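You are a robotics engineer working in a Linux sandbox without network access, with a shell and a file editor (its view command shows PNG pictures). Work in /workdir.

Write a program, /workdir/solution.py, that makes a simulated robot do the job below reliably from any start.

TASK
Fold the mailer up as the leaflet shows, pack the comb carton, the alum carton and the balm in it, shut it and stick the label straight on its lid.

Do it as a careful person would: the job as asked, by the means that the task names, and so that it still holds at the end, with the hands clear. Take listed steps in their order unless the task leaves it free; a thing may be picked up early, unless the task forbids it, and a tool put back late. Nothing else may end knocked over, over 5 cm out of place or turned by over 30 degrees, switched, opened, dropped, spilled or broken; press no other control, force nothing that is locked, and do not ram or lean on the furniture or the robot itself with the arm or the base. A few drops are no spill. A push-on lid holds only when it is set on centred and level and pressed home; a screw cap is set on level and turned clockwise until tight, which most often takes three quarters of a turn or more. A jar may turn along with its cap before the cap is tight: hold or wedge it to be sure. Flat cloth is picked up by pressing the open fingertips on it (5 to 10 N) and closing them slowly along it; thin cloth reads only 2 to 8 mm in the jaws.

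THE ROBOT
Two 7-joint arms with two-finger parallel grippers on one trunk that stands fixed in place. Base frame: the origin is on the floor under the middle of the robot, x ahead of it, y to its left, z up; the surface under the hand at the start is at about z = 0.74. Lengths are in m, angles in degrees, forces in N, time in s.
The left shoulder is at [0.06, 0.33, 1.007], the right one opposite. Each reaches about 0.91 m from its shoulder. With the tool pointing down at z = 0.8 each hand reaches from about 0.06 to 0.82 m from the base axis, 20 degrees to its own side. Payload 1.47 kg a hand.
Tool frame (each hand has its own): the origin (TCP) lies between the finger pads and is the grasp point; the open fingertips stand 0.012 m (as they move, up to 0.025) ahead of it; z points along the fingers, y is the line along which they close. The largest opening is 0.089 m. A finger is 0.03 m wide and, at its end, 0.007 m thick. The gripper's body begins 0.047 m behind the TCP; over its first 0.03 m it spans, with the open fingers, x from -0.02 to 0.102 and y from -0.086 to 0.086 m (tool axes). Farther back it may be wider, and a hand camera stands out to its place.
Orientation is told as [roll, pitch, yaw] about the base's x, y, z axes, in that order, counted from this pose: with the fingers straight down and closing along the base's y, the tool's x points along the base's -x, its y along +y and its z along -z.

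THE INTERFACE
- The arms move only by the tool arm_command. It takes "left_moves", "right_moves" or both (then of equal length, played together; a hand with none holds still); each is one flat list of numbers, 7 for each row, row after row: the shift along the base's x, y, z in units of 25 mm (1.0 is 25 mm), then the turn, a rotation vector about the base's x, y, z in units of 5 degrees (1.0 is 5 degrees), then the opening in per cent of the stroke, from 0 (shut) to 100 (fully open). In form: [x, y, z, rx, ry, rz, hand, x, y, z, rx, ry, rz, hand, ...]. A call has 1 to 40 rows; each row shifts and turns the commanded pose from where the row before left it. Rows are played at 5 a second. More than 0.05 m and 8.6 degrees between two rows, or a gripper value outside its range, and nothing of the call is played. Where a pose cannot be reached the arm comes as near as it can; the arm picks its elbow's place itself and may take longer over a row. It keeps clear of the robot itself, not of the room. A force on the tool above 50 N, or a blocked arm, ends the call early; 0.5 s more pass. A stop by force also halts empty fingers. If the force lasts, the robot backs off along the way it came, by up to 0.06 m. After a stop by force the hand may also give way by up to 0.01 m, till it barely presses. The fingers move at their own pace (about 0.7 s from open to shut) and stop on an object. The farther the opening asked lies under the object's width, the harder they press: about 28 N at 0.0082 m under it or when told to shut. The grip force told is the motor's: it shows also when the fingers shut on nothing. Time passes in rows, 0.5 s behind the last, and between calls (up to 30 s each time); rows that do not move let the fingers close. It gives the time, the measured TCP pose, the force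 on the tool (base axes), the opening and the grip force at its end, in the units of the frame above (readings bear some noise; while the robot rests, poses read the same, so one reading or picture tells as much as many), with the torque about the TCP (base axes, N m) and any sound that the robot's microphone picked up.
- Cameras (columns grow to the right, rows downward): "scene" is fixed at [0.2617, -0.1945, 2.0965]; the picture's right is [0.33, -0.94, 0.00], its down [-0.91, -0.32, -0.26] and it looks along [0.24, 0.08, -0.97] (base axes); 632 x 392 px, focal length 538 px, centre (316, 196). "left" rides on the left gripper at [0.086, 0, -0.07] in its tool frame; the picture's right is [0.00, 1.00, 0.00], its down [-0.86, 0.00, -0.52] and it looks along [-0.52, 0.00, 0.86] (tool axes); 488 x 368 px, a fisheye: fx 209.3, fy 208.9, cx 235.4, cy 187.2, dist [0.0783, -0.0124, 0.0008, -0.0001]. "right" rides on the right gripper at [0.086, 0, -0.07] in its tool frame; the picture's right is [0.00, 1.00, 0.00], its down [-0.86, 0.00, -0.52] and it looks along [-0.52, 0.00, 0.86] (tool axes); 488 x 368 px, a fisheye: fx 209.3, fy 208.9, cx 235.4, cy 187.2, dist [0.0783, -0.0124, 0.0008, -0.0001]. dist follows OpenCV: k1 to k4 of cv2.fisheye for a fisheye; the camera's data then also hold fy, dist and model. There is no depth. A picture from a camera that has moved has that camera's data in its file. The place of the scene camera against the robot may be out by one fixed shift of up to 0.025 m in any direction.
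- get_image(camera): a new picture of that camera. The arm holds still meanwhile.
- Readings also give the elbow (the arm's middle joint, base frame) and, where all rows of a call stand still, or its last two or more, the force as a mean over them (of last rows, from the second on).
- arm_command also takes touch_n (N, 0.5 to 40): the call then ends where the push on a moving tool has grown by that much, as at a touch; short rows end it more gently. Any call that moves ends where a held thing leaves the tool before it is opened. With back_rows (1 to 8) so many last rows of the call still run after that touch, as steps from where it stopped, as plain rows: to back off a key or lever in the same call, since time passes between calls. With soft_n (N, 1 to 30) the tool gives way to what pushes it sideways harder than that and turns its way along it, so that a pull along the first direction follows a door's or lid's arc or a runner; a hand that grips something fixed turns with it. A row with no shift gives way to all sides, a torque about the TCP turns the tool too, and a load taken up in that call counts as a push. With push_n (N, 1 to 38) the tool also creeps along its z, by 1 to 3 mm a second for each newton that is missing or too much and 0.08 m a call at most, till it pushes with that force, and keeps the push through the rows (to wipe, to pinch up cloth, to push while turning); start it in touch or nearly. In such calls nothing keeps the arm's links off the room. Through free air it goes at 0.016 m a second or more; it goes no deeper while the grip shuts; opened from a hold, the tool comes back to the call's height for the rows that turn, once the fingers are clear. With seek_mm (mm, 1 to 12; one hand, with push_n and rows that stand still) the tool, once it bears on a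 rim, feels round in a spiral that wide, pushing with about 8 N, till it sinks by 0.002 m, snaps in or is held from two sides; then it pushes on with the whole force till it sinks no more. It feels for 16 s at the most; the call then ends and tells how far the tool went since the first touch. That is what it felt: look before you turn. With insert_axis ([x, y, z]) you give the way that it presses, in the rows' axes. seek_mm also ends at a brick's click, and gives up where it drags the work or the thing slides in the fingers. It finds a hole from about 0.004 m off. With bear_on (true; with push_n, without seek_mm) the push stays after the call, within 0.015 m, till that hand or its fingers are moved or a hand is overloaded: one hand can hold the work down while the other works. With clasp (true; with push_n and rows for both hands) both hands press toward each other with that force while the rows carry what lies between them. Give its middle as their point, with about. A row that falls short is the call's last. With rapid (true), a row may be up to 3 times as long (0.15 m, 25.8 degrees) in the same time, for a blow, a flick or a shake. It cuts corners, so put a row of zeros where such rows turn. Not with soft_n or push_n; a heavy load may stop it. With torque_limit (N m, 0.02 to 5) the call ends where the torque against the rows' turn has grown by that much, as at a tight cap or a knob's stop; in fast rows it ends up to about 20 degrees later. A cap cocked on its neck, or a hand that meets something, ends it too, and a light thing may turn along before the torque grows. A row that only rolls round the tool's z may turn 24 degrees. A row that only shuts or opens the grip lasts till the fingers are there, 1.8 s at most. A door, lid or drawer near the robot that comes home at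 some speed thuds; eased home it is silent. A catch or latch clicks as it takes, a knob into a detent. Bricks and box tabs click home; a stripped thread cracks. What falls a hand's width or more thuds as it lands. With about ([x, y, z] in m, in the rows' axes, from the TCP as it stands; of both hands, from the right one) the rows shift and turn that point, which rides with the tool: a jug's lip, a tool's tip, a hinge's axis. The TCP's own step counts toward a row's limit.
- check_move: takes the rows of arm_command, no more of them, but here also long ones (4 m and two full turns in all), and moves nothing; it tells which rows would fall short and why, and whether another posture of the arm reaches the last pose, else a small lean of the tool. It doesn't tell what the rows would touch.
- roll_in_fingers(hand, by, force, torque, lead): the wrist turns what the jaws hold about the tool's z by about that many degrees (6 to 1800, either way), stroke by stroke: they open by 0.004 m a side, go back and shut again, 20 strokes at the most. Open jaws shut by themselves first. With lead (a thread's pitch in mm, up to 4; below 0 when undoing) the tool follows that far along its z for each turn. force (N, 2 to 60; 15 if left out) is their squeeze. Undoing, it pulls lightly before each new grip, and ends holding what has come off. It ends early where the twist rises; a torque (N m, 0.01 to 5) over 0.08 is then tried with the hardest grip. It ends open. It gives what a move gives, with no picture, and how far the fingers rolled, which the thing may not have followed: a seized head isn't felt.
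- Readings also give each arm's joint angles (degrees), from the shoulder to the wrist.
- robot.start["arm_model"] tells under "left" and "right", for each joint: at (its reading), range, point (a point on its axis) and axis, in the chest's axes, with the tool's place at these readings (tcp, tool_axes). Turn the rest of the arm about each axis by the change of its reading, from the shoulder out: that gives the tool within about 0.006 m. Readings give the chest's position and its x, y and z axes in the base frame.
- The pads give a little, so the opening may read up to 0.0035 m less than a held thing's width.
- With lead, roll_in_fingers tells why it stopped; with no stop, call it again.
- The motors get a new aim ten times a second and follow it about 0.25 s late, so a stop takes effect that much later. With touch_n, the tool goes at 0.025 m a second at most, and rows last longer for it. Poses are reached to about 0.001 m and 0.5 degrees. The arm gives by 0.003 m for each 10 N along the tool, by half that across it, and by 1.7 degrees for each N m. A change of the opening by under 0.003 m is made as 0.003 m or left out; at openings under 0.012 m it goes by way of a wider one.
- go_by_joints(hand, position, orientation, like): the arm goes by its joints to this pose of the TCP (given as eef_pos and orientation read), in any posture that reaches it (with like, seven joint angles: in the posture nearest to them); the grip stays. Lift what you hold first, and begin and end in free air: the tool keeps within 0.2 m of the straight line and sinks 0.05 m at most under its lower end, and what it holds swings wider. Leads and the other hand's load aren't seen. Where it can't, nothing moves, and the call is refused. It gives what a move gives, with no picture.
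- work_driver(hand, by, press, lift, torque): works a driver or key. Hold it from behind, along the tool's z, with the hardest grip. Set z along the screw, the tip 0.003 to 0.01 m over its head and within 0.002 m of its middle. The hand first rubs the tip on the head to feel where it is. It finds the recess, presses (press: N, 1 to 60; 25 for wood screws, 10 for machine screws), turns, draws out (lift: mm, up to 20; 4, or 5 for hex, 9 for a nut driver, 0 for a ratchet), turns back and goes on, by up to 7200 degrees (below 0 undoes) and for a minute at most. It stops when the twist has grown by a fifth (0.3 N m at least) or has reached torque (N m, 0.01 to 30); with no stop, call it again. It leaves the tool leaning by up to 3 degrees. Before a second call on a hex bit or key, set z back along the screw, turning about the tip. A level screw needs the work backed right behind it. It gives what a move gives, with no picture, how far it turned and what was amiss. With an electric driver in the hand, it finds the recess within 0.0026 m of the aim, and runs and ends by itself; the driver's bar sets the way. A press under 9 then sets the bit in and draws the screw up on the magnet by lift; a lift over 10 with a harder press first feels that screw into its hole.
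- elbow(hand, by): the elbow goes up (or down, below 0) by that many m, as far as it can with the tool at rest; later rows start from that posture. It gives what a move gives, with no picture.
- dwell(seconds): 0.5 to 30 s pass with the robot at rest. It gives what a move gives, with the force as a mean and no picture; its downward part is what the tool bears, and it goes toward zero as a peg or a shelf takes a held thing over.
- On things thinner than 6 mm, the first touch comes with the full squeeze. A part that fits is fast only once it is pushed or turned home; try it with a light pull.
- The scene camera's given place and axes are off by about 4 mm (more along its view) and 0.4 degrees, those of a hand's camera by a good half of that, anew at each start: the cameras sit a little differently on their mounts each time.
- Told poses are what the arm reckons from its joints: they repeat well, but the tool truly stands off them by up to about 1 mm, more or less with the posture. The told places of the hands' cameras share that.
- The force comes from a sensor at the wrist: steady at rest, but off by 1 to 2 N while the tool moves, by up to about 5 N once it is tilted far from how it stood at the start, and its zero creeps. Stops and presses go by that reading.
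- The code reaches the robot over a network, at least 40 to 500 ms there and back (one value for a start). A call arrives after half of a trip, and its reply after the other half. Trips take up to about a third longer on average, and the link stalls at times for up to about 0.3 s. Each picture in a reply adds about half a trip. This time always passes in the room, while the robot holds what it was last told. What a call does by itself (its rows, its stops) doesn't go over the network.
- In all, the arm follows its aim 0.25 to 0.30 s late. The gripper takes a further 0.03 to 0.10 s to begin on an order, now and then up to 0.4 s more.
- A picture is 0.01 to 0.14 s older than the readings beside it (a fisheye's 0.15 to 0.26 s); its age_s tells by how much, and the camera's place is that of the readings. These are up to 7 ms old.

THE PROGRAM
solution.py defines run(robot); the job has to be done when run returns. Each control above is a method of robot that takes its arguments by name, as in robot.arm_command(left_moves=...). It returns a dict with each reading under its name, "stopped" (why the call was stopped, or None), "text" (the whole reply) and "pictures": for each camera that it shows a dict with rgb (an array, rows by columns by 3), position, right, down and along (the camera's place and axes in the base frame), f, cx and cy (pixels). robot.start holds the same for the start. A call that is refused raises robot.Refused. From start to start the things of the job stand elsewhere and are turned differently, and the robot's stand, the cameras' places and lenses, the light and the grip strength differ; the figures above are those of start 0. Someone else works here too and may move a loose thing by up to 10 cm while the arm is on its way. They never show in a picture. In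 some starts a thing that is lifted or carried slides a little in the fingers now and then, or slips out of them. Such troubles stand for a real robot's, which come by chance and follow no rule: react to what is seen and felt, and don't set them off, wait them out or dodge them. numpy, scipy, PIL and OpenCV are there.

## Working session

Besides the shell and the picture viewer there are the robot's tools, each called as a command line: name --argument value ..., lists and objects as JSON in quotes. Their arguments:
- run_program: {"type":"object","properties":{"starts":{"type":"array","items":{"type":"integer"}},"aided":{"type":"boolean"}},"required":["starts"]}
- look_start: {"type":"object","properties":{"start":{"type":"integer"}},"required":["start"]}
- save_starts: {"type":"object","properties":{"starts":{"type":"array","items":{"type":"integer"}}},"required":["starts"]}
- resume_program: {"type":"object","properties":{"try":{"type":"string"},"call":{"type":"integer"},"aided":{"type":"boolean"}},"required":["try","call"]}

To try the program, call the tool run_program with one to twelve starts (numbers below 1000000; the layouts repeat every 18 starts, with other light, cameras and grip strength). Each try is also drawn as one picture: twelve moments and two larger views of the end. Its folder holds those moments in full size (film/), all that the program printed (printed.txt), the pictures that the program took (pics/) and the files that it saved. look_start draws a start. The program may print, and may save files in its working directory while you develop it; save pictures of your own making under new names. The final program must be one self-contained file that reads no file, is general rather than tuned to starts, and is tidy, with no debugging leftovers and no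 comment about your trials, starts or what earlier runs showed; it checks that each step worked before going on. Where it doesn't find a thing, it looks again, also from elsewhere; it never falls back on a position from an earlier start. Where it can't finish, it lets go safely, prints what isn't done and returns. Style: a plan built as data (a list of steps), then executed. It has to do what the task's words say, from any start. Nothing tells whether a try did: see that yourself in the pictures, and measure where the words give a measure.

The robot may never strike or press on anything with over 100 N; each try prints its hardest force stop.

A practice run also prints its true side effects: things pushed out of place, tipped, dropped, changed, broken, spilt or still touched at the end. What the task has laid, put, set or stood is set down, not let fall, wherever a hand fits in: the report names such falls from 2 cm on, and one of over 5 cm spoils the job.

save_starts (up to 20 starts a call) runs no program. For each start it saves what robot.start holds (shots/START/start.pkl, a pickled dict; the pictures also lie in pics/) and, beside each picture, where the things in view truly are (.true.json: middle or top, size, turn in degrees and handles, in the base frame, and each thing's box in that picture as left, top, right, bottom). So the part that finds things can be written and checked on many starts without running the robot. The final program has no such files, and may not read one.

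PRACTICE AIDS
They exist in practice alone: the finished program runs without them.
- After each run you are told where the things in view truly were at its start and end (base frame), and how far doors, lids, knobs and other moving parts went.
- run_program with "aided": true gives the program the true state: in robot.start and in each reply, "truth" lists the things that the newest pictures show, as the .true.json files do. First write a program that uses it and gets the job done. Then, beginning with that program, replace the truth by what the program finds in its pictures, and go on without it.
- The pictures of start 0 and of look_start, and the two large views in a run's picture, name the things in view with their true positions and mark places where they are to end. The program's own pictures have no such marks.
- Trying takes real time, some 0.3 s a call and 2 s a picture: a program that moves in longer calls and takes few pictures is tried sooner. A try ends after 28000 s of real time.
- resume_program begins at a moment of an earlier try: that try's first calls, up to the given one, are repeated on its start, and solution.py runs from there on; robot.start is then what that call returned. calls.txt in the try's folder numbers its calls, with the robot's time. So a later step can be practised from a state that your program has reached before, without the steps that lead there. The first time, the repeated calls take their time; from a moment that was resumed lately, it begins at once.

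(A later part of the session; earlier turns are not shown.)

```bash
cd /workdir/dev; cat src/p9_close.py src/pz_plan.py
```

```text
# ---------------------------------------------------------------- shutting and labelling

def crease_flap(job):
    """Grip the flap from the left and roll the wrist about its crease."""
    hand, crease = job.hands[LEFT], Crease((-54, FLOOR_V, 150.1), Z, -Y)

    def on_flap(angle, w=0.0, out=0.0):
        return tips_at(crease.at(angle, 40, 0) - out * X, tool(-X, -crease.along(angle)), w)

    first = max(0, job.mailer.get("flap", 0))
    if first > 50:
        return
    job.stand_off(LEFT)
    job.press_wall(RIGHT, "side")
    aside = job.box(tips_at((-200, 0, 230), leaning(30, -X, -X), 40))
    job.fly(LEFT, aside)
    hand.go(job.box(on_flap(first, 40, 96)), job.box(on_flap(first, 40)))
    hand.grip(0)
    need(1 < hand.pose.w < 5, "the fingers missed the flap")
    trace(job, hand, on_flap, [*span(first, 128, 8), 128, *span(128, 70, 8)])
    hand.grip(40)
    hand.go(job.box(on_flap(70, 40, 96)), aside.opened(0))
    job.expect({"flap": 66})
    job.look("flap")
    need(job.mailer["flap"] > 50, "the flap sprang back")


def crease_wing(job, s):
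    """Sweep a wing forward, then pinch it flat against the lid."""
    hand, R = job.hands[s], slanted(s, 38, 0, -s * X)
    crease = Crease((s * 72.2, FLOOR_V, 106), s * X, -Y)

    def behind_wing(angle):
        if angle <= 60:
            return blade(R, crease.at(angle, ramp(angle, (0, 48), (60, 41))) - 2 * Z, crease.inward(angle))
        spot = crease.at(angle, ramp(angle, (60, 40), (110, 36), (150, 30)))
        finger = ramp(angle, (60, 7), (100, 0))
        w = max(0, ramp(angle, (150, 48), (180, 45)) - spot[1] - finger)
        return tips_at(spot, R, w, (15, -np.sign(R[1, 1]) * (w / 2 + finger), 0))

    job.stand_off(s)
    job.press_wall(-s, "front")
    job.fly(s, job.box(behind_wing(-20).plus((s * 70, 8, 30))))
    job.look()
    hand.go(job.box(behind_wing(-20).plus(8 * Y)))
    trace(job, hand, behind_wing, [*span(-20, 60, 10), 60, 61, 61, *span(61, 175, 8), 175])
    hand.grip(0)
    pinched = hand.pose.w
    tr('wing', pinched)
    trace(job, hand, behind_wing, span(170, 66, 12))
    hand.shift(job.box.R @ (s * 70, 0, 30))
    need(5 < pinched < 13, "the wing did not come to lie on the lid")
    job.expect({("wing", s): 102})


def shut_lid(job):
    """Bring the lid down between the open fingers, the front one keeping the flap bent in."""
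    s = LEFT if job.mailer["y"] > 0 else RIGHT
    hand, lid = job.hands[s], Crease((s * 10, 42, 65.5), Z, -Y)

    def astride(angle, bend=124):
        flap = Crease(lid.at(angle, 83.5, 0), lid.along(angle), lid.inward(angle))
        lean, normal = ramp(angle, (0, -18), (58, 18)), lid.inward(angle)
        across, w = np.array([0, cos(lean), sin(lean)]), 36 + ramp(bend, (90, 12), (122, 0))
        reach = 38 if bend <= 110 else min(
            40, (lid.at(angle, 0) - flap.at(bend, 0) - 36 * across) @ normal / (flap.along(bend) @ normal))
        return tips_at(flap.at(bend, reach) + across * w / 2, leaning(lean, -Y, s * X), w)

    def on_lid(angle):
        lean, w = ramp(angle, (59, 18), (76, 0)), ramp(angle, (59, 36), (76, 66))
        return tips_at(lid.at(angle, 44) - w / 2 * np.array([0, cos(lean), sin(lean)]),
                       leaning(lean, -Y, s * X), w)

    job.stand_off(s)
    job.press_wall(-s, "side")
    if job.mailer["lid"] < 60:
        job.fly(s, job.box(astride(0, 60).plus(25 * Z)))
        job.look()
        trace(job, hand, lambda bend: astride(0, bend), [*span(60, 124), 124])
        trace(job, hand, astride, span(0, 59, 3))
        trace(job, hand, on_lid, [*span(61, 90, 2.2), 90])
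        hand.shift(25 * Z, step=5)
        hand.go(job.box(tips_at((0, -25, 90), tool(Z, s * X))))
    else:
        job.fly(s, job.box(tips_at((0, -25, 130), tool(Z, s * X))))
    press_lid(job, hand, (0, -25), tool(Z, s * X), 10)
    gap = job.box.local(hand.tips())[2] - LID_TOP
    tr('gap', round(gap, 1))
    hand.shift(20 * Z)
    job.expect({"lid": 91, "flap": 88})
    job.stand_off(*SIDES)
    job.look("lid")
    need(gap < 5 and job.mailer["lid"] > 80, "the lid is not quite shut")


def press_lid(job, hand, spot, R, force):
    """Press on a spot of the lid with the shut fingers."""
    hand.go(*(job.box(tips_at((*spot, LID_TOP + z), R)) for z in (18, 2)), step=10)
    hand.bear(force)


LABEL_U = 19.0                       # where the label's middle goes on the lid
PINCH = np.array([25.0, -18.0, 0])   # where the fingertips hold it, in its own frame
HOVER = LID_TOP + 60                 # the height at which they carry it
FRONTWARD = heading(-68)             # where the camera of the hand that presses it is


def pinching(back, z, tilt, swing):
    """A pose for taking the label by its right end, one finger above it and one below."""
    past_feeder = min(0, swing / 2)
    return tips_at(PINCH + back * heading(-swing) + (0, past_feeder, z),
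                   rot(Z, -swing) @ leaning(90 - tilt, X, -Y), 22)


def label_place(job):
    return Frame(*job.box.point(LABEL_U * X)[:2], job.box.yaw)


def label_on_lid(job):
    """The label's frame, if the latest pictures show it lying on the lid."""
    return find_label(job.views, label_place(job), 36, 45, LID_TOP)


def take_label(job):
    """Pinch the label's overhang, draw it off the feeder and bring it over the lid."""
    hand, feeder = job.hands[RIGHT], job.feeder

    def strain(grasp):
        return max(1.3, *(hand.arm.posture(feeder(pinching(back, 78, *grasp)))[0] for back in (0, 35)))

    grasp = min(((20, 0), (8, 0), (4, -5), (0, -5), (20, 15), (20, 30), (20, 45)), key=strain)
    tr('label grasp', *grasp)
    over_lid = label_place(job)(pinching(0, HOVER, 25, grasp[1]))
    beside = tips_at(feeder.point(PINCH + (35, -40, HOVER)), over_lid.R, over_lid.w)
    job.fly(RIGHT, beside)
    hand.go(feeder(pinching(35, 83, *grasp)), feeder(pinching(23, 78, *grasp)))
    hand.go(feeder(pinching(0, 76.5, *grasp)), step=10)
    hand.grip(0)
    job.lifted.add("label")
    turn = np.clip(wrap(job.box.yaw - feeder.yaw), 0, 12)    # keeps the wrist off the shoulder
    for pull, step in ((15, 3), (40, 5)):
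        drawn = pinching(0, 76.5 + 0.37 * pull, grasp[0], grasp[1] - turn * pull / 40)
        hand.go(feeder(drawn.plus(-pull * Y)).opened(0), step=step)
    hand.carries = over_lid.opened(0)
    hand.go(beside.opened(0), hand.carries, step=25, turn=5)


def align_label(job):
    """Turn and shift the held label until it hangs squarely over its place."""
    hand = job.hands[RIGHT]
    job.fly(LEFT, job.box(tips_at((-30, -20, 190), leaning(30, -X, FRONTWARD))))
    for _ in range(4):
        job.look()
        level = job.views[0].swung(Crease(hand.tips(), hand.aim.R[:, 2] * (1, 1, 0)), 28)
        held = find_label([level], label_place(job), 24, 50, hand.tips()[2] - TABLE)
        need(held, "the label is not seen in the fingers")
        tr('held', _r(label_place(job).local(held.origin), 1), round(held.yaw - job.box.yaw, 1))
        aligned = label_place(job)(held.relative(hand.aim))
        settled = not hand.strayed_from(aligned, 6, 4)
        hand.go(aligned, step=10, turn=4)
        if settled:
            return
    raise Trouble("the label keeps sliding in the fingers")


def lay_label(job):
    """Lay the label's far end on the lid, press it there and let go."""
    hand, presser, R = job.hands[RIGHT], job.hands[LEFT], leaning(11, -X, FRONTWARD)
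    if "label" in job.lifted and label_on_lid(job):
        return
    x, y, _ = job.feeder.origin
    job.fly(RIGHT, tips_at((np.clip(x, 380, 560), y + 70, TABLE + 190), tool(Z, -Y)))
    feeder = find_feeder(job.photograph(RIGHT), x, y, 110)
    if feeder or not hand.carries:
        job.feeder = feeder or seek_feeder(job)
        take_label(job)
    else:
        job.fly(RIGHT, hand.carries)
    align_label(job)
    presser.go(job.box(tips_at((-48, 0, 90), R)))
    press_lid(job, presser, (-48, 0), R, 8)
    aligned, ahead, hand.carries = hand.aim, unit(hand.aim.R[:, 2] * (1, 1, 0)), None
    hand.go(*[aligned.plus(8 * ahead - 22 * Z)] * 2, step=10)
    hand.go(*(aligned.plus(lead * ahead - drop * Z) for lead, drop in ((8, 28), (3.5, 38), (0.5, 48.5))),
            step=3)
    presser.shift(20 * Z)
    press_lid(job, presser, (-2, 0), R, 6)
    hand.go(*[hand.aim.plus(2 * Z).opened(6)] * 3)
    hand.shift(2 * Z - 30 * ahead, step=3)
    hand.shift(job.box.R @ (60, 0, 50))
    presser.shift(20 * Z)
    job.stand_off(RIGHT, LEFT)
    job.look()
    need(label_on_lid(job), "the label did not stay on the lid")


def press_label(job):
    """Press the whole label down, and see that it lies straight."""
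    hand = job.hands[LEFT]
    job.fly(LEFT, job.box(tips_at((0, 0, 100), tool(Z, FRONTWARD))))
    for u, v in ((0, 0), (17, 0), (31, 8), (31, -8), (-31, 0)):
        press_lid(job, hand, (LABEL_U + u, v), tool(Z, FRONTWARD), 6)
        hand.shift(20 * Z)
    job.stand_off(LEFT)
    job.look()
    label = label_on_lid(job)
    need(label, "the label is not on the lid")
    tr('stuck', _r(job.box.local(label.origin), 1), round(label.yaw - job.box.yaw, 1))
    need(abs(wrap(label.yaw - job.box.yaw)) < 8, "the label lies askew")


# ---------------------------------------------------------------- the plan

class Step(NamedTuple):
    aim: str
    action: Callable
    arguments: tuple = ()
    panels: tuple = ()    # those whose fold has to be looked at anew if the step fails


PLAN = [
    Step("find the mailer, the goods and the label", survey),
    Step("lay the mailer square to the robot", bring_to, (FOR_BACK_WALL,)),
    Step("start the back wall's crease", start_back_wall, (), ("back",)),
    Step("fold the back wall up", fold_back_wall, (), ("back",)),
    Step("make room for the front wall", bring_to, (FOR_FRONT_WALL,)),
    Step("start the front wall's crease", start_front_wall, (), ("back", "front")),
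    Step("fold the front wall up", fold_front_wall, (), ("front",)),
    Step("make room for the sides", bring_to, (FOR_THE_REST,)),
    Step("turn the right back ear in", fold_back_ear, (RIGHT,), (("back ear", RIGHT),)),
    Step("turn the right front ear in", fold_front_ear, (RIGHT,), (("front ear", RIGHT),)),
    Step("turn the left back ear in", fold_back_ear, (LEFT,), (("back ear", LEFT),)),
    Step("turn the left front ear in", fold_front_ear, (LEFT,), (("front ear", LEFT),)),
    Step("roll and lock the left side", roll_side, (LEFT,), (("outer", LEFT),)),
    Step("roll and lock the right side", roll_side, (RIGHT,), (("outer", RIGHT),)),
    Step("stand the back wall upright", stand_back_wall, (), ("back",)),
    Step("pack the comb carton", pack, (COMB,)),
    Step("pack the alum carton", pack, (ALUM,)),
    Step("pack the balm", pack, (BALM,)),
    Step("crease the tuck flap", crease_flap, (), ("flap",)),
    Step("turn the left wing in", crease_wing, (LEFT,)),
    Step("turn the right wing in", crease_wing, (RIGHT,)),
    Step("shut the lid", shut_lid, (), ("lid", "flap")),
    Step("lay the label on the lid", lay_label),
    Step("press the label down", press_label),
]
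ATTEMPTS = 5


def put_back(job):
    """Set a good that is still in the fingers down where it was taken."""
    hand = job.hands[LEFT]
    if hand.carries and hand.pose.w > 10:
        job.fly(LEFT, hand.carries.plus(40 * Z))
        set_down(hand, hand.carries)
    hand.carries = None


def leave_label(job):
    """Let go of a label that is still in the fingers, close above the lid."""
    hand = job.hands[RIGHT]
    if hand.carries:
        job.fly(RIGHT, hand.carries)
        hand.carries = None
        hand.shift(-48 * Z, step=5)
        hand.grip(8)


def get_clear(job, panels=()):
    """Let go of everything, lift both hands and look, as far as all that can be done."""
    with suppress(Trouble):
        put_back(job)
    for hand in job.hands.values():
        with suppress(Trouble):
            if not hand.holds and hand.tips()[2] < TABLE + 200:
                hand.withdraw(60)
    if job.mailer:
        for side in SIDES:
            with suppress(Trouble):
                job.stand_off(side)
        with suppress(Trouble):
            job.look(*panels)


def carry_out(job, step):
    for _ in range(ATTEMPTS):
        try:
            step.action(job, *step.arguments)
            return True
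        except Trouble as trouble:
            print(f"Trying to {step.aim}: {trouble}.")
            get_clear(job, step.panels)
    return False


def run(robot):
    job = Job(robot)
    for index, step in enumerate(PLAN):
        if not carry_out(job, step):
            with suppress(Trouble):
                leave_label(job)
            get_clear(job)
            print("Not done: " + "; ".join(left.aim for left in PLAN[index:]) + ".")
            return
    print("The mailer is folded, packed, shut and labelled.")
```

```bash
cd /workdir/dev; cat src/p3_room.py src/p2_vision.py; cat s/e1.py; cat mk; cat brief
```

```text
# ---------------------------------------------------------------- things on the table

class Good(NamedTuple):
    name: str
    colour: str
    length: float
    width: float
    place: tuple    # where its middle is let go in the box (u, v, z)

    def top(self, frame):
        """Points all over its top, when it lies in this frame."""
        return frame.point([(u, v, GOOD_HEIGHT) for u in span(-self.length, self.length, 14) / 2
                            for v in span(-self.width, self.width, 14) / 2])


GOOD_HEIGHT = 16.0
COMB = Good("comb carton", "yellow", 110, 28, (0, -13, 23))
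ALUM = Good("alum carton", "green", 60, 36, (-27, -3, 28))
BALM = Good("balm", "red", 53, 53, (27, -5, 28))
GOODS = (COMB, ALUM, BALM)
FEEDER_TOP = 75.0
FEEDER_OUTLINE = [(s * u, v, 0) for s in SIDES for u, v in ((38, -22), (60, 0), (60, 120))]


class Grid:
    """Level cells around a point, for looking at the table from straight above."""

    def __init__(self, x, y, half_x, half_y, cell):
        self.corner, self.cell = np.array([x - half_x, y - half_y]), cell
        self.xy = self.corner + cell * np.indices(
            (int(2 * half_x / cell), int(2 * half_y / cell))).transpose(1, 2, 0)

    def seen(self, views, image, z):
        """Each view's image at the cells, were they at this height above the table."""
        points = np.dstack([self.xy, np.full(self.xy.shape[:2], TABLE + z)])
        return np.array([view.sample(image, view.project(points)) for view in views])

    def index(self, points):
        index = np.rint((points[..., :2] - self.corner) / self.cell).astype(int)
        return np.clip(index, 0, np.array(self.xy.shape[:2]) - 1)

    def at(self, values, points):
        index = self.index(points)
        return values[index[..., 0], index[..., 1]]

    def hull(self, points):
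        """Which cells lie within the convex hull of the points."""
        corners = cv2.convexHull(self.index(points)[:, ::-1].astype(np.int32))
        return cv2.fillConvexPoly(np.zeros(self.xy.shape[:2], np.uint8), corners, 1) > 0

    def depth(self, mask):
        """How far each cell lies inside the mask."""
        return self.cell * cv2.distanceTransform(np.uint8(mask), cv2.DIST_L2, 5).clip(0, 999)

    def distance(self, mask):
        """How far each cell lies from the mask; negative within it."""
        return self.depth(~mask) - self.depth(mask)

    def distance_from(self, outlines):
        return self.distance(np.any([self.hull(outline) for outline in outlines], 0))

    def closed(self, mask, radius):
        return self.depth(self.depth(~mask) <= radius) > radius

    @staticmethod
    def blobs(mask):
        count, labels = cv2.connectedComponents(np.uint8(mask))
        return sorted((labels == k for k in range(1, count)), key=np.sum, reverse=True)


class Room:
    """Where the table is, and how far each spot is from the tall things that stand on it."""

    def __init__(self, views, blank, feeder):
        grid = self.grid = Grid(550, 0, 450, 750, 4)
        bare = grid.seen(views, "table", 0).max(0) > 0.5
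        points = MAILER.points(blank)
        card = np.any([grid.hull(points[MAILER.owner == k]) for k in range(len(MAILER.panels))], 0)
        free = grid.closed(bare | card, 12)
        self.inside = -grid.distance(grid.hull(grid.xy[grid.blobs(free)[0] & bare]))
        blocked = (self.inside > 12) & ~free
        tall = [blob for blob in grid.blobs(blocked) if grid.depth(blob).max() > 42]
        tall.append(grid.hull(feeder.point(FEEDER_OUTLINE)))
        self.clear = grid.distance(np.any(tall, 0))


def find_good(good, views, room):
    """The frame of a good, its x along its length, from the view that shows most of it."""
    grid, found = Grid(550, 100, 400, 600, 2), []
    on_table = room.grid.at(room.inside, grid.xy) > 0
    for view, image in zip(views, grid.seen(views, good.colour, GOOD_HEIGHT - 3)):
        for blob in grid.blobs(grid.closed((image > 0.5) & on_table, 6))[:3]:
            (x, y), (a, b), angle = cv2.minAreaRect(grid.xy[blob].astype(np.float32))
            misfit = abs(max(a, b) - good.length) + abs(min(a, b) - good.width)
            if min(a, b) > good.width - 8 and max(a, b) > good.length - 10 and misfit < 45:
                far = np.linalg.norm(view.eye - (x, y, TABLE))
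                found.append((misfit + far / 30, Frame(x, y, angle + 90 * (b > a))))
    return min(found, key=lambda entry: entry[0])[1] if found else None


def find_label(views, near, radius, turn, z):
    """The frame of a level label, x along its length, if it is seen near this frame."""
    state = dict(x=near.origin[0], y=near.origin[1], yaw=near.yaw, z=z)
    state = search(LABEL, state, views, radius, turn, 6 if radius > 50 else 3, "white")
    state = fit(LABEL, state, views, dict(x=8, y=8, yaw=15), image="white")
    if agreement(LABEL, state, views, "white")[0] < 40:
        return None
    return Frame(state["x"], state["y"], state["yaw"])


def find_feeder(views, x, y, radius):
    """The frame of the label on its feeder, y pointing toward the feeder."""
    label = find_label(views, Frame(x, y, 0), radius, 90, FEEDER_TOP)
    for turn in (0, 180) if label else ():
        frame = Frame(*label.origin[:2], wrap(label.yaw + turn))
        spots = frame.point([[(u, v, FEEDER_TOP) for u in (-40, 0, 40) for v in (40, 60, 80, 100)]])
        if np.max([view.sample("dark", view.project(spots)).mean() for view in views]) > 0.6:
            return frame
    return None


# ---------------------------------------------------------------- vision

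TABLE_COLOUR = np.array([113.0, 140.0, 167.0])


class Camera:
    """What is learned about a camera: its colour gains and how it sits on its mount."""

    def __init__(self, rgb):
        pixels = cv2.blur(rgb, (5, 5))[::3, ::3].reshape(-1, 3).astype(float)
        pixels = pixels[pixels.sum(1) > 200]
        warmth = (pixels[:, 0] - pixels[:, 2]) / pixels.sum(1)
        table = np.median(pixels[warmth < np.percentile(warmth, 5) + 0.04], axis=0)
        self.gains = (TABLE_COLOUR / table).astype(np.float32)
        self.mount = np.zeros(6)    # shift and turn, in the camera's own axes


class View:
    """One picture and the geometry of the hand camera that took it."""

    def __init__(self, picture, camera):
        self.camera = camera
        self.told_eye = 1000 * np.array(picture["position"])
        self.axes = np.array([picture[name] for name in ("right", "down", "along")])
        self.f = np.array([picture["f"], picture["fy"]])
        self.centre = np.array([picture["cx"], picture["cy"]])
        self.fisheye = picture["dist"]
        rgb = cv2.GaussianBlur(picture["rgb"] * camera.gains, (0, 0), 0.6)
        r, g, b = (rgb / (rgb.sum(2, keepdims=True) + 15)).transpose(2, 0, 1)
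        table = (b - r > 0.08) & (g - r > 0.04)
        self.rgb = rgb * (TABLE_COLOUR[1] / np.median(rgb[table, 1]) if table.any() else 1)
        streaks = (b - r > 0.008) & (abs(self.rgb[..., 1] - 138) < 25)
        self.images = {name: image.astype(np.float32) for name, image in {
            "card": (r - b) / 0.12,                     # +1 on card, -1 on the table
            "white": (self.rgb.min(2) - 165) / 40,      # +1 on the label, -1 on all else
            "table": cv2.medianBlur(np.uint8(table | streaks), 5),
            "dark": (self.rgb[..., 1] < 118) & (b - r > 0) & (b - r < 0.1),
            "yellow": (g - b > 0.095) & (g > 0.338) & (r > 0.35),
            "green": (g - b > 0.03) & (g - r > 0.06),
            "red": r - g > 0.13,
        }.items()}

    @property
    def eye(self):
        return self.told_eye + self.camera.mount[:3] @ self.axes

    def swung(self, crease, angle):
        """The same picture, had the world and the camera been turned about a crease."""
        view = copy(self)
        view.told_eye, view.axes = crease.swing(angle, self.told_eye), self.axes @ rot(crease.axis, angle).T
        return view

    def project(self, points):
        ray = (points - self.eye) @ self.axes.T
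        ray = ray + np.cross(np.radians(self.camera.mount[3:]), ray)
        off_axis = np.maximum(np.hypot(ray[..., 0], ray[..., 1]), 1e-9)
        angle = np.minimum(np.arctan2(off_axis, ray[..., 2]), 1.5)
        radius = angle * np.polyval([*self.fisheye[::-1], 1], angle ** 2)
        return self.centre + self.f * ray[..., :2] * (radius / off_axis)[..., None]

    def shows(self, pixels):
        inside = ((pixels > 4) & (pixels < np.array(self.rgb.shape[1::-1]) - 5)).all(-1)
        return inside & (np.linalg.norm(pixels - self.centre, axis=-1) < 1.12 * self.f[0])

    def sample(self, image, pixels):
        """The image's values at a 2-D array of pixels; zero where the picture shows nothing."""
        values = cv2.remap(self.images[image], pixels.astype(np.float32), None, cv2.INTER_LINEAR)
        values[~self.shows(pixels)] = 0
        return values


class Edges(NamedTuple):
    """Rim points of a shape, with the pixels at which a view shows them and the normals there."""
    view: View
    rim: np.ndarray
    pixels: np.ndarray
    normals: np.ndarray

    def errors(self, shape, state):
        return ((self.view.project(shape.points(state, self.rim)) - self.pixels)
                * self.normals).sum(1)


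def find_edges(shape, state, view, reach, image="card"):
    """Seek, up to `reach` pixels across the silhouette, where the image falls from +1 to -1."""
    rim, points, tangents, outward = shape.contour(state, view)
    pixels = view.project(points)
    if not len(rim):
        return Edges(view, rim, pixels, pixels)
    normals = unit(view.project(points + tangents) - pixels)[:, ::-1] * [1, -1]
    normals *= np.sign(((view.project(points + outward) - pixels) * normals).sum(1))[:, None]
    steps = np.arange(-reach - 3, reach + 4)
    q = view.sample(image, pixels[:, None] + steps[:, None] * normals[:, None])
    inner, outer = (q[:, :-5] + q[:, 1:-4]) / 2, (q[:, 4:-1] + q[:, 5:]) / 2
    before, after, level = q[:, 2:-3], q[:, 3:-2], (inner + outer) / 2
    falls = (inner > 0.4) & (outer < -0.45) & (before >= level) & (after < level)
    offsets = np.where(falls, steps[2:-3] + (before - level) / np.abs(before - after + 1e-6), 999)
    offset = offsets[np.arange(len(rim)), np.abs(offsets).argmin(1)]
    found = np.abs(offset) <= reach
    return Edges(view, rim[found], (pixels + offset[:, None] * normals)[found], normals[found])


def fit(shape, state, views, slack, cameras=(), image="card", reaches=(10, 6, 4, 3, 2)):
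    """Fit the state's entries named in `slack` (how far each may be off) to the views.

    The mounts of the given cameras are fitted too.
    """
    state, names = dict(state), list(slack)

    def put(values):
        state.update(zip(names, values))
        for camera, mount in zip(cameras, values[len(names):].reshape(-1, 6)):
            camera.mount = mount

    def errors(values):
        put(values)
        return np.concatenate([e.errors(shape, state) for e in edges])

    prior = np.concatenate([[state.get(name, 0.0) for name in names], np.zeros(6 * len(cameras))])
    spread = np.array([*slack.values(), *[3, 3, 3, 0.3, 0.3, 0.3] * len(cameras)])
    values = prior
    for reach in reaches:
        edges = [find_edges(shape, state, view, reach, image) for view in views]
        error = errors(values)
        slopes = np.array([(errors(values + 0.01 * step) - error) / 0.01
                           for step in np.diag(spread)]).T
        change = np.zeros(len(values))
        for _ in range(4):
            weights = 1 / (1 + ((error + slopes @ change) / (0.2 * reach)) ** 2)
            stiffness = slopes.T @ (slopes * weights[:, None]) + np.eye(len(values))
            change = -np.linalg.solve(stiffness,
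                                      slopes.T @ (weights * error) + (values - prior) / spread)
        values = values + change * spread
        put(values)
    return state


def agreement(shape, state, views, image="card"):
    """How many rim points the views confirm, and at how many they show bare table instead."""
    confirmed = denied = 0
    for view in views:
        confirmed += len(find_edges(shape, state, view, 2, image).rim)
        _, points, _, outward = shape.contour(state, view)
        if len(points):
            depth = np.linalg.norm(points - view.eye, axis=1, keepdims=True) / view.f[0]
            within = view.project(points - outward * depth * np.array([1, 3])[:, None, None])
            denied += (view.sample(image, within).max(0) < -0.6).sum()
    return confirmed, denied


def search(shape, state, views, radius, turn, step, image="card"):
    """The best place for the shape on a level grid around the state."""
    shifts = np.arange(-radius, radius + 1, step)
    shifts = np.array([(x, y, 0) for x in shifts for y in shifts])
    origin = np.array([state["x"], state["y"], TABLE])
    extent = np.linalg.norm((shape.points(state) - origin)[:, :2], axis=1).max()
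    probes = []
    for view in views:
        _, points, _, outward = shape.contour(state, view, everywhere=True)
        some = slice(None, None, len(points) // 50 + 1)
        probes.append((view, points[some] - origin, step * outward[some]))
    best = (-np.inf, state)
    for angle in span(-turn, turn, np.degrees(2 * step / extent)):
        R, score = rot(Z, angle).T, np.zeros(len(shifts))
        for view, points, outward in probes:
            for sign in (1, -1):
                pixels = view.project(origin + shifts[:, None] + (points - sign * outward) @ R)
                score += sign * view.sample(image, pixels).clip(-1, 1).sum(1)
        x, y, _ = origin + shifts[score.argmax()]
        if score.max() > best[0]:
            best = (score.max(), {**state, "x": x, "y": y, "yaw": wrap(state["yaw"] + angle)})
    return best[1]


_LAY={0:(483,-81,-95),1:(295,-35,-93),2:(313,187,-109),3:(441,86,113),4:(455,28,172),5:(469,35,113),6:(312,-38,-110),7:(399,-21,-120),8:(319,104,-110),10:(411,50,-124),11:(451,84,-123),13:(323,-3,-81)}
_VAR={0:(20,32,2,-120),1:(26,38,3,-125),2:(32,44,1,-150),3:(38,50,2,-100),4:(44,20,2,-70),5:(50,26,2,-45),6:(35,41,3,-80),7:(41,35,3,-45),8:(29,47,3,0),10:(47,29,1,-100),11:(23,53,1,-50),13:(38,38,1,-15)}
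_S={}
_survey0=Job.__init__
def _init(job,robot):
    _survey0(job,robot); m=SPY.T['mailer']; p=np.array([m['centre'][0]*1000,m['centre'][1]*1000,m['yaw']])
    k=min(_LAY,key=lambda k:np.abs(p-_LAY[k]).sum()); _S['v']=_VAR[k]; log('variant',k,_VAR[k])
Job.__init__=_init
_trace0=trace
def trace(job,hand,pose_at,angles,**o):
    if hand.carries and hand.holds=='grip' and hand.side not in _S:
        _S[hand.side]=1; d,h=(_S['v'][0],83) if hand.side==RIGHT else (_S['v'][1],114); angles=np.array(angles)*(1-d/h); log('INJECT tilt',d)
    _trace0(job,hand,pose_at,angles,**o)
_go0=Hand.go
def _go(hand,*poses,**o):
    if hand.carries and o.get('step')==18 and len(poses)==4 and len(JOB.lifted)==_S['v'][2] and 'drop' not in _S:
        _S['drop']=1; u=_S['v'][3]; p=lambda u:poses[0].plus(JOB.box.R@X*(u+170)); w=hand.pose.w+14; log('INJECT drop',u)
        _go0(hand,poses[0],p(u-12),p(u+6).opened(w),p(u+16).opened(w),step=18); hand.grip(0); _goods('dropped')
        raise Trouble('the load slipped from the fingers (injected)')
    _go0(hand,*poses,**o)
Hand.go=_go
def _goods(tag):
    SPY.get_image(camera='scene'); m=SPY.T['mailer']; B=Frame(m['centre'][0]*1000,m['centre'][1]*1000,m['yaw'])
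    log('  GOODS',tag,*[f"{n[:4]}{_r(B.local(np.array(t['centre'])*1000))}y{wrap(t['yaw']-m['yaw']):.0f}t{t['tilt']:.0f}" for n,t in SPY.T.items() if n[:4] in('comb','alum','balm') and SPY.at[n]>=SPY.n-1])
_set0=set_down
def set_down(hand,pose):
    _set0(hand,pose)
    if JOB.lifted: _goods('set')
#!/usr/bin/env python
"""mk final | mk [run=NNN,MMM first=i,j] [last=j,k] [tries=n] [verb=1]"""
import sys,glob,pickle,zlib,base64,py_compile
src=''.join(open(f).read() for f in sorted(glob.glob('/workdir/dev/src/p*.py')))
if sys.argv[1:]==['final']:
    import re; src=re.sub(r'(?m)^ *(tr|pk)\(.*\n','',src).rstrip()+'\n'
else:
    o=dict(a.split('=') for a in sys.argv[1:]); R=[]
    if 'run' in o:
        runs=o['run'].split(',')
        for r,first,last in zip(runs,o['first'].split(','),o['last'].split(',') if 'last' in o else ['None']*len(runs)):
            d=glob.glob(f'/workdir/runs/{r}*')[0]; n,S=pickle.load(open(glob.glob(d+'/**/dev.pkl',recursive=True)[0],'rb'))['states'][int(first)]
            R.append((n,int(first),eval(last),[S['hands'][s]['aim'][0].tolist() for s in (-1,1)],base64.b64encode(zlib.compress(pickle.dumps(S))).decode()))
            print('resume',d.split('/')[-1],n)
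    src+=f'\nRESUMES={R!r}\nOFFSET=0; FIRST=0; LAST={None if R else o.get("last")}; VERB={o.get("verb",0)}; STATE=None\n'+(f'ATTEMPTS={o["tries"]}\n' if 'tries' in o else '')+open('/workdir/dev/wrap.py').read()
    if 'exp' in o: src+='\n'+open('/workdir/dev/'+o['exp']).read()
open('/workdir/solution.py','w').write(src); py_compile.compile('/workdir/solution.py',doraise=True)
#!/bin/bash
for d in /workdir/runs/$1*; do s=${d##*start}; echo "# $(basename $d) L$((s%18))"; grep "PRINT\|FAILED\|END\|^wall \|Error\|stuck\|thud" $d/log.txt | sed 's/PRINT Trying to //' | cut -c1-${2:-150}; done
```

```bash
cd /workdir/dev; cat src/p0_geometry.py src/p1_shapes.py src/p6_prepare.py
```

```text
"""Fold a flat mailer into a box, pack three goods in it, shut it and label it.

Lengths are in mm and angles in degrees. The mailer's own frame has its origin on
the table under the middle of its floor: u runs to the right along the walls, v
toward the lid and z up. A side is -1 (left) or +1 (right), for hands and panels.
"""
import re
from contextlib import suppress
from copy import copy
from typing import Callable, NamedTuple

import cv2
import numpy as np
from scipy.optimize import least_squares
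from scipy.spatial.transform import Rotation

LEFT, RIGHT = SIDES = (-1, 1)
X, Y, Z = np.eye(3)
TABLE = 740.0                        # height of the table in the base frame
CARD = 3.0                           # thickness of the mailer's board
FLOOR_V = 43.5                       # half depth of its floor
WALL_TOP = 68.2                      # height of its double side walls
LID_TOP = 66.5                       # and of its shut lid
DOWN = np.diag([-1.0, 1.0, -1.0])    # tool axes at orientation [0, 0, 0]


class Trouble(Exception):
    """Something did not go as planned; the step may be tried again."""


def need(condition, complaint):
    if not condition:
        raise Trouble(complaint)


# ---------------------------------------------------------------- geometry

def sin(angle):
    return np.sin(np.radians(angle))


def cos(angle):
    return np.cos(np.radians(angle))


def wrap(angle):
    return (angle + 180) % 360 - 180


def bearing(vector):
    return np.degrees(np.arctan2(vector[1], vector[0]))


def heading(angle):
    return np.array([cos(angle), sin(angle), 0.0])


def unit(vector):
    vector = np.asarray(vector, float)
    return vector / np.maximum(np.linalg.norm(vector, axis=-1, keepdims=True), 1e-12)


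def rot(axis, angle):
    x, y, z = unit(axis)
    k = np.array([[0, -z, y], [z, 0, -x], [-y, x, 0]])
    return np.eye(3) + sin(angle) * k + (1 - cos(angle)) * k @ k


def turned(spin):
    return rot(spin, np.linalg.norm(spin))


def span(first, last, step=5):
    return np.linspace(first, last, int(abs(last - first) / step) + 2)


def ramp(x, *knots):
    """Piecewise linear function through the (x, y) knots."""
    return np.interp(x, *zip(*knots))


class Pose(NamedTuple):
    """A hand's tool centre point, its axes (as columns) and its opening."""
    p: np.ndarray
    R: np.ndarray
    w: float

    def plus(self, shift):
        return self._replace(p=self.p + shift)

    def opened(self, w):
        return self._replace(w=w)


def between(start, end):
    """The shift and the rotation vector that lead from one pose to another."""
    return end.p - start.p, Rotation.from_matrix(end.R @ start.R.T).as_rotvec(degrees=True)


class Frame:
    """A frame that lies on the table."""

    def __init__(self, x, y, yaw):
        self.origin, self.yaw, self.R = np.array([x, y, TABLE]), yaw, rot(Z, yaw)

    def point(self, local):
        return self.origin + np.asarray(local, float) @ self.R.T

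    def local(self, point):
        return (point - self.origin) @ self.R

    def __call__(self, pose):
        return Pose(self.point(pose.p), self.R @ pose.R, pose.w)

    def relative(self, pose):
        return Pose(self.local(pose.p), self.R.T @ pose.R, pose.w)


class Crease:
    """A fold line through `origin`; its panel runs `out` at angle 0 and folds toward `up`."""

    def __init__(self, origin, out, up=Z):
        self.origin, self.out, self.up = np.array(origin, float), unit(out), unit(up)
        self.axis = np.cross(self.out, self.up)

    def along(self, angle):
        return cos(angle) * self.out + sin(angle) * self.up

    def inward(self, angle):
        return cos(angle) * self.up - sin(angle) * self.out

    def at(self, angle, radius, outside=CARD / 2):
        """A point beside the panel, on its outer face unless told otherwise."""
        return self.origin + radius * self.along(angle) - outside * self.inward(angle)

    def swing(self, angle, point):
        return self.origin + rot(self.axis, angle) @ (point - self.origin)

    def carry(self, angle, pose):
        return Pose(self.swing(angle, pose.p), rot(self.axis, angle) @ pose.R, pose.w)


def tool(back, camera):
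    """Tool axes from the direction fingertips-to-wrist and the side that the camera is on."""
    z = -unit(back)
    x = unit(camera - z * (z @ camera))
    return np.array([x, np.cross(z, x), z]).T


def leaning(angle, toward, camera):
    return tool(cos(angle) * Z + sin(angle) * toward, camera)


def slanted(side, outward, frontward, camera):
    """A tool whose wrist lies out to one side of the mailer and toward its front."""
    return turned([frontward, side * outward, 0]) @ tool(Z, camera)


def fingers_ahead(w):
    """How far the fingertips stand ahead of the tool centre point at this opening."""
    return np.sqrt(55 ** 2 - (w / 2 - 9) ** 2) - 29.9


def tips_at(point, R, w=0.0, spot=(0, 0, 0)):
    """The pose that puts a spot of the fingertips (tool axes, from their middle) at a point."""
    return Pose(np.asarray(point, float) - R @ (np.asarray(spot) + fingers_ahead(w) * Z), R, w)


def leading_corner(R, w, direction):
    """The spot of the fingertips that comes first when they move in this direction."""
    return np.clip(30 * (direction @ R), -1, 1) * [15, w / 2 + 7, 0]


def blade(R, point, normal):
    """The pose in which the shut fingers just touch a plane from behind."""
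    corners = np.array([[x, y, z] for x in (-15, 15)
                        for y, z in ((-7, 0), (7, 0), (-13, -11), (13, -11))])
    return tips_at(point - normal * (corners @ R.T @ normal).max(), R)


# ---------------------------------------------------------------- shapes

class Panel(NamedTuple):
    """A convex flat piece; it hinges on its parent `crease` mm from the origin along `out`."""
    outline: list
    parent: object = None
    out: np.ndarray = X
    crease: float = 0.0


def mailer_panels():
    def across(half):
        return half + [(-u, v) for u, v in half[::-1]]

    def strip(u0, v0, u1, v1):
        return [(u0, -v0), (u1, -v1), (u1, v1), (u0, v0)]

    ear = [(80, 47), (116, 47), (118.5, 50), (118.5, 92), (95, 107), (80, 107)]
    wing = [(72.2, 112), (90, 115), (103, 122), (116, 133), (128, 148), (128, 167), (72.2, 187)]
    panels = {
        "floor": Panel(across([(83.2, -FLOOR_V), (83.2, FLOOR_V)])),
        "front": Panel(across([(80, -FLOOR_V), (80, -110)]), "floor", -Y, FLOOR_V),
        "back": Panel(across([(80, FLOOR_V), (80, 108.6)]), "floor", Y, FLOOR_V),
        "lid": Panel(across([(73, 108.6), (73, 193)]), "back", Y, 108.6),
        "flap": Panel(across([(68, 192.1), (68, 236), (62, 248), (50, 253)]), "lid", Y, 192.1),
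    }
    for s in SIDES:
        for name, outline, parent, crease in (
                ("front ear", [(u, -v) for u, v in ear], "front", 80),
                ("back ear", ear, "back", 80),
                ("wing", wing, "lid", 72.2),
                ("outer", strip(83.2, 45, 148.2, 45), "floor", 83.2),
                ("top", strip(148.2, 41.5, 155.2, 41.5), ("outer", s), 148.2),
                ("inner", strip(155.2, 41.5, 218.5, 38.3), ("top", s), 155.2)):
            panels[name, s] = Panel([(s * u, v) for u, v in outline], parent, s * X, crease)
    return panels


class Shape:
    """Hinged panels. A state is a dict of "x", "y", "yaw", "z" and each panel's fold."""

    def __init__(self, panels, thickness, spacing):
        self.panels, self.thickness = panels, thickness
        self.faces, self.middles, rims = [], [], []
        for index, panel in enumerate(panels.values()):
            corners = np.array([(u, v, 0) for u, v in panel.outline], float)
            middle = corners.mean(0) + thickness / 2 * Z
            faces = [(*Z, thickness), (*-Z, 0)]
            for a, b in zip(corners, np.roll(corners, 1, 0)):
                tangent = unit(b - a)
                normal = np.cross(tangent, Z)
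                normal *= np.sign(normal @ (a - middle))
                faces.append((*normal, normal @ a))
                count = max(1, round(np.linalg.norm(b - a) / spacing))
                rims += [(index, *(a + (b - a) * (k + 0.5) / count + z * Z), *tangent)
                         for k in range(count) for z in (0, thickness)]
            self.faces.append(np.array(faces))
            self.middles.append(middle)
        rims = np.array(rims)
        self.owner, self.rim, self.tangent = rims[:, 0].astype(int), rims[:, 1:4], rims[:, 4:]

    def placed(self, state):
        """Each panel's rotation and shift in the base frame."""
        frames = {None: (rot(Z, state["yaw"]),
                         np.array([state["x"], state["y"], TABLE + state.get("z", 0)]))}
        for name, panel in self.panels.items():
            R, t = frames[panel.parent]
            if state.get(name):
                fold = rot((panel.out[1], -panel.out[0], 0), state[name])
                hinge = panel.out * panel.crease + self.thickness / 2 * Z
                R, t = R @ fold, t + R @ (hinge - fold @ hinge)
            frames[name] = R, t
        return [np.array([frames[name][k] for name in self.panels]) for k in (0, 1)]

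    def points(self, state, which=slice(None)):
        R, t = self.placed(state)
        owner = self.owner[which]
        return np.einsum("nij,nj->ni", R[owner], self.rim[which]) + t[owner]

    def hit(self, placed, eye, rays):
        """Which of the rays from the eye meet a panel."""
        met = np.zeros(len(rays), bool)
        for R, t, faces in zip(*placed, self.faces):
            normals = faces[:, :3] @ R.T
            rate = rays @ normals.T + 1e-12
            reach = (faces[:, 3] - normals @ (eye - t)) / rate
            enter = np.where(rate < 0, reach, 0).max(1)
            met |= enter < np.where(rate > 0, reach, np.inf).min(1)
        return met

    def contour(self, state, view, everywhere=False):
        """The rim points on the silhouette: their indices, places, tangents and outward normals."""
        R, t = placed = self.placed(state)
        points = self.points(state)
        tangents = np.einsum("nij,nj->ni", R[self.owner], self.tangent)
        middles = (np.einsum("nij,nj->ni", R, self.middles) + t)[self.owner]
        rays = unit(points - view.eye)
        outward = unit(np.cross(tangents, rays))
        outward *= np.sign((outward * (points - middles)).sum(1))[:, None]
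        keep = np.flatnonzero(view.shows(view.project(points)) | everywhere)
        for pixels in (0.01, 1.5, 3):
            beside = rays[keep] + outward[keep] * pixels / view.f[0]
            keep = keep[~self.hit(placed, view.eye, beside)]
        return keep, points[keep], tangents[keep], outward[keep]


MAILER = Shape(mailer_panels(), CARD, 6)
LABEL = Shape({"label": Panel([(-38, -22), (38, -22), (38, 22), (-38, 22)])}, 0.1, 3)


# ---------------------------------------------------------------- getting ready

class Station(NamedTuple):
    """What a stage of the work asks of the mailer's place, in the mailer's frame."""
    best_x: float
    room: list       # the outline that tall things must stay out of
    footing: list    # spots that need the table under them


FLOOR_CORNERS = [(u, v) for u in (-83, 83) for v in (-40, 40)]
FOR_BACK_WALL = Station(440, [(-225, -48), (-120, -112), (120, -112), (225, -48), (225, 48),
                              (135, 110), (200, 170), (200, 285), (-70, 285), (-225, 48)],
                        FLOOR_CORNERS)
FOR_FRONT_WALL = Station(480, [(-225, -48), (-120, -112), (0, -190), (130, -190), (225, -48),
                               (225, 48), (130, 150), (-130, 150), (-225, 48)],
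                         FLOOR_CORNERS + [(32, -128)])
FOR_THE_REST = Station(465, [(-225, -48), (-170, -110), (170, -110), (250, -70), (250, 95),
                             (130, 200), (-130, 170), (-225, 48)], FLOOR_CORNERS)
STATIONS = (FOR_BACK_WALL, FOR_FRONT_WALL, FOR_THE_REST)
STEER_U = 186.0          # where the jaws straddle a flat inner wall to steer the mailer
STEER_OPENING = 79.0     # the jaws just touch that wall, which is not to be squeezed


def at_places(places, spots):
    """Where spots of the mailer's frame lie for each (x, y, yaw) of the mailer."""
    x, y, yaw = np.moveaxis(np.asarray(places, float)[..., None], -2, 0)
    u, v = np.asarray(spots, float).T[:2]
    return np.stack([x + cos(yaw) * u - sin(yaw) * v, y + sin(yaw) * u + cos(yaw) * v], -1)


def drawback(room, station, places, margin):
    """How ill the places suit a station."""
    outline = np.linspace(station.room, np.roll(station.room, 1, 0), 12).reshape(-1, 2)
    cramped = margin - room.grid.at(room.clear, at_places(places, outline)).min(-1)
    overhang = margin - room.grid.at(room.inside, at_places(places, station.footing)).min(-1)
    x, y, yaw = np.transpose(places)
    return (10 * (cramped.clip(0) + overhang.clip(0) + (abs(wrap(yaw - SQUARE)) - 2).clip(0))
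            + np.hypot(x - station.best_x, 0.6 * y))


def best_place(room, station):
    places = np.array([(x, y, SQUARE) for x in range(280, 600, 5) for y in range(-60, 220, 5)])
    return places[drawback(room, station, places, 14).argmin()]


def routes_between(start, goal):
    """Series of places that lead from one to the other by way of various detours."""
    routes, turn = [], wrap(goal[2] - start[2])
    for turn in [turn, turn - 360 * np.sign(turn)][:1 + (abs(turn) > 140)]:
        end = np.array([*goal[:2], start[2] + turn])
        for shift in 20 * (np.indices((11, 11)).reshape(2, -1).T - 5):
            via = (start + end)[:2] / 2 + shift
            for parts in ((0.5, 0.5), (0, 1)):
                stops = [start, *([*via, start[2] + part * turn] for part in parts), end]
                routes.append(np.vstack([np.linspace(*leg, 8) for leg in zip(stops, stops[1:])]))
    return np.array(routes)


def plan_steering(job, goal):
    """The side to steer by, where that hand's camera points (along u), and the route."""
    room, routes, plans = job.room, routes_between(job.place, goal), []
    steps = np.diff(routes, axis=1)
    rightward = steps[..., 0] * cos(routes[:, 1:, 2]) + steps[..., 1] * sin(routes[:, 1:, 2])

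    def lack(margin, distances, spots):
        return (margin - room.grid.at(distances, at_places(routes, spots)).min(-1)).clip(0).sum(-1)

    rim = job.box.local(MAILER.points(job.mailer))[::12]
    common = (np.linalg.norm(steps, axis=2).sum(1)
              + 10 * (lack(18, room.clear, rim) + lack(70, room.inside, [(0, 0)])))
    for s, hand in job.hands.items():
        arms = at_places(routes, [(s * STEER_U, 0)])[:, :, 0] - hand.arm.shoulder[:2]
        stretch = (abs(np.linalg.norm(arms, axis=2) - 470) - 200).clip(0).sum(1)
        for camera in SIDES:
            twist = abs(wrap(routes[..., 2] + 90 * (1 - camera) - bearing(arms.T).T))
            body = [(s * STEER_U + camera * x, y) for x, y in ((0, 86), (0, -86), (-25, 0), (105, 0))]
            cost = (common + 3 * (s * rightward).clip(0).sum(1) + 20 * (camera != s)
                    + 20 * (stretch + (twist - 150).clip(0).sum(1) + lack(15, room.clear, body))
                    + 20 * lack(15, room.inside, [(s * STEER_U, v) for v in (-45, 45)]))
            plans.append((cost.min(), s, camera, routes[cost.argmin()]))
    return min(plans, key=lambda plan: plan[0])[1:]


def survey(job):
    """Find everything, and calibrate the hand cameras on the flat mailer."""
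    for s, hand in job.hands.items():
        hand.swing_to(Pose(np.array([460, -290 * s, TABLE + 290]), tool(Z, X), 0))
        hand.grip(0)
    wide = job.photograph()
    job.mailer = search(MAILER, dict(x=440, y=40, yaw=SQUARE), wide, 280, 180, 14)
    close = []
    for s, hand in job.hands.items():
        middle = np.array([np.clip(job.mailer["x"], 420, 500), job.mailer["y"], TABLE])
        for twist, out in ((85, 20), (0, 60), (-110, 70)):
            toward = heading(s * twist)
            job.fly(s, tips_at(middle + (0, -s * out, 200), leaning(8, toward, toward)))
            close += job.photograph(s)
        job.stand_off(s)
    close += job.photograph()
    job.mailer = fit(MAILER, job.mailer, close, dict(x=20, y=20, yaw=10))
    job.mailer = fit(MAILER, job.mailer, close, dict(x=20, y=20, yaw=10),
                     list(job.cameras.values()), reaches=(6, 4, 3, 2, 2))
    for view in close:
        confirmed, denied = agreement(MAILER, job.mailer, [view])
        need(confirmed > 10 * denied, "the mailer was not seen lying flat and still")
    job.feeder = find_feeder(wide[1:], 460, -330, 240) or seek_feeder(job)
    job.room = Room(wide + close, job.mailer, job.feeder)
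    for good in GOODS:
        job.goods[good] = find_good(good, wide + close, job.room) or seek(job, good)


def seek_feeder(job):
    """Look for the label from several places above the table."""
    for x, y, twist in ((420, -300, -60), (560, -330, 0), (360, -330, 100), (450, -150, 90)):
        job.fly(RIGHT, tips_at((x, y, TABLE + 260), tool(Z, heading(twist))))
        frame = find_feeder(job.photograph(RIGHT), x, y, 240)
        if frame:
            return frame
    raise Trouble("the label is nowhere to be seen")


def steer(job, s, camera, route):
    """Slide the mailer along the route, the jaws of hand s loosely astride its flat side."""
    hand, start = job.hands[s], job.box

    def astride(z, w):
        return job.box(tips_at((s * STEER_U, 0, z), tool(Z, camera * X), w))

    across = (s * (at_places(route, [(s * STEER_U, 0)])[:, 0, 1] - job.mailer["y"])).max()
    job.stand_off(-s, away=max(190, 270 + across))
    job.fly(s, astride(70, FULL_OPENING))
    job.look()
    need(np.linalg.norm(job.box.origin - start.origin) < 15, "the mailer has been moved")
    hand.go(astride(10, FULL_OPENING), astride(1, FULL_OPENING))
    hand.holds = "astride"
    hand.bear(3)
    sink = fingers_ahead(STEER_OPENING) - fingers_ahead(FULL_OPENING)
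    hand.go(*[hand.aim.plus(sink * Z).opened(STEER_OPENING)] * 3)
    hand.bear(4)
    for places in (route, route[-1:], route[-1:]):
        grasp = job.box.relative(hand.aim)
        hand.go(*(Frame(*place)(grasp) for place in places), step=14, turn=3.5, touch_n=24)
        blocked, yaw = job.rig.reply["stopped"], bearing((hand.aim.R @ grasp.R.T)[:, 0])
        job.mailer.update(zip("xy", hand.aim.p - rot(Z, yaw) @ grasp.p), yaw=yaw)
        job.look()
        tr('steered', _r(job.box.local(hand.tips()), 1))
        miss = job.place - route[-1]
        if blocked or np.linalg.norm(miss[:2]) < 5 and abs(wrap(miss[2])) < 1.5:
            break
    job.let_go(s)


def bring_to(job, station):
    """Make sure that the mailer lies where the next stage has room."""
    goal = best_place(job.room, station)
    for tolerance in (12, 20, 30, 40, 50):
        if drawback(job.room, station, job.place, 8) < drawback(job.room, station, goal, 8) + tolerance:
            return clear_the_way(job, [job.place])
        s, camera, route = plan_steering(job, goal)
        clear_the_way(job, route)
        steer(job, s, camera, route)
        job.look()
    raise Trouble("the mailer does not follow the fingers")


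def clear_the_way(job, route):
    """Set aside the goods that lie where the mailer and the fingers will pass."""
    room = job.room
    aside = room.grid.distance_from([
        *at_places(route, job.box.local(MAILER.points(job.mailer))[::6]),
        *(at_places(best_place(room, station), station.room) for station in STATIONS)])
    job.sight_goods()
    for good in GOODS:
        if room.grid.at(aside, good.top(job.goods[good])).min() < 5:
            set_aside(job, good, aside)
```

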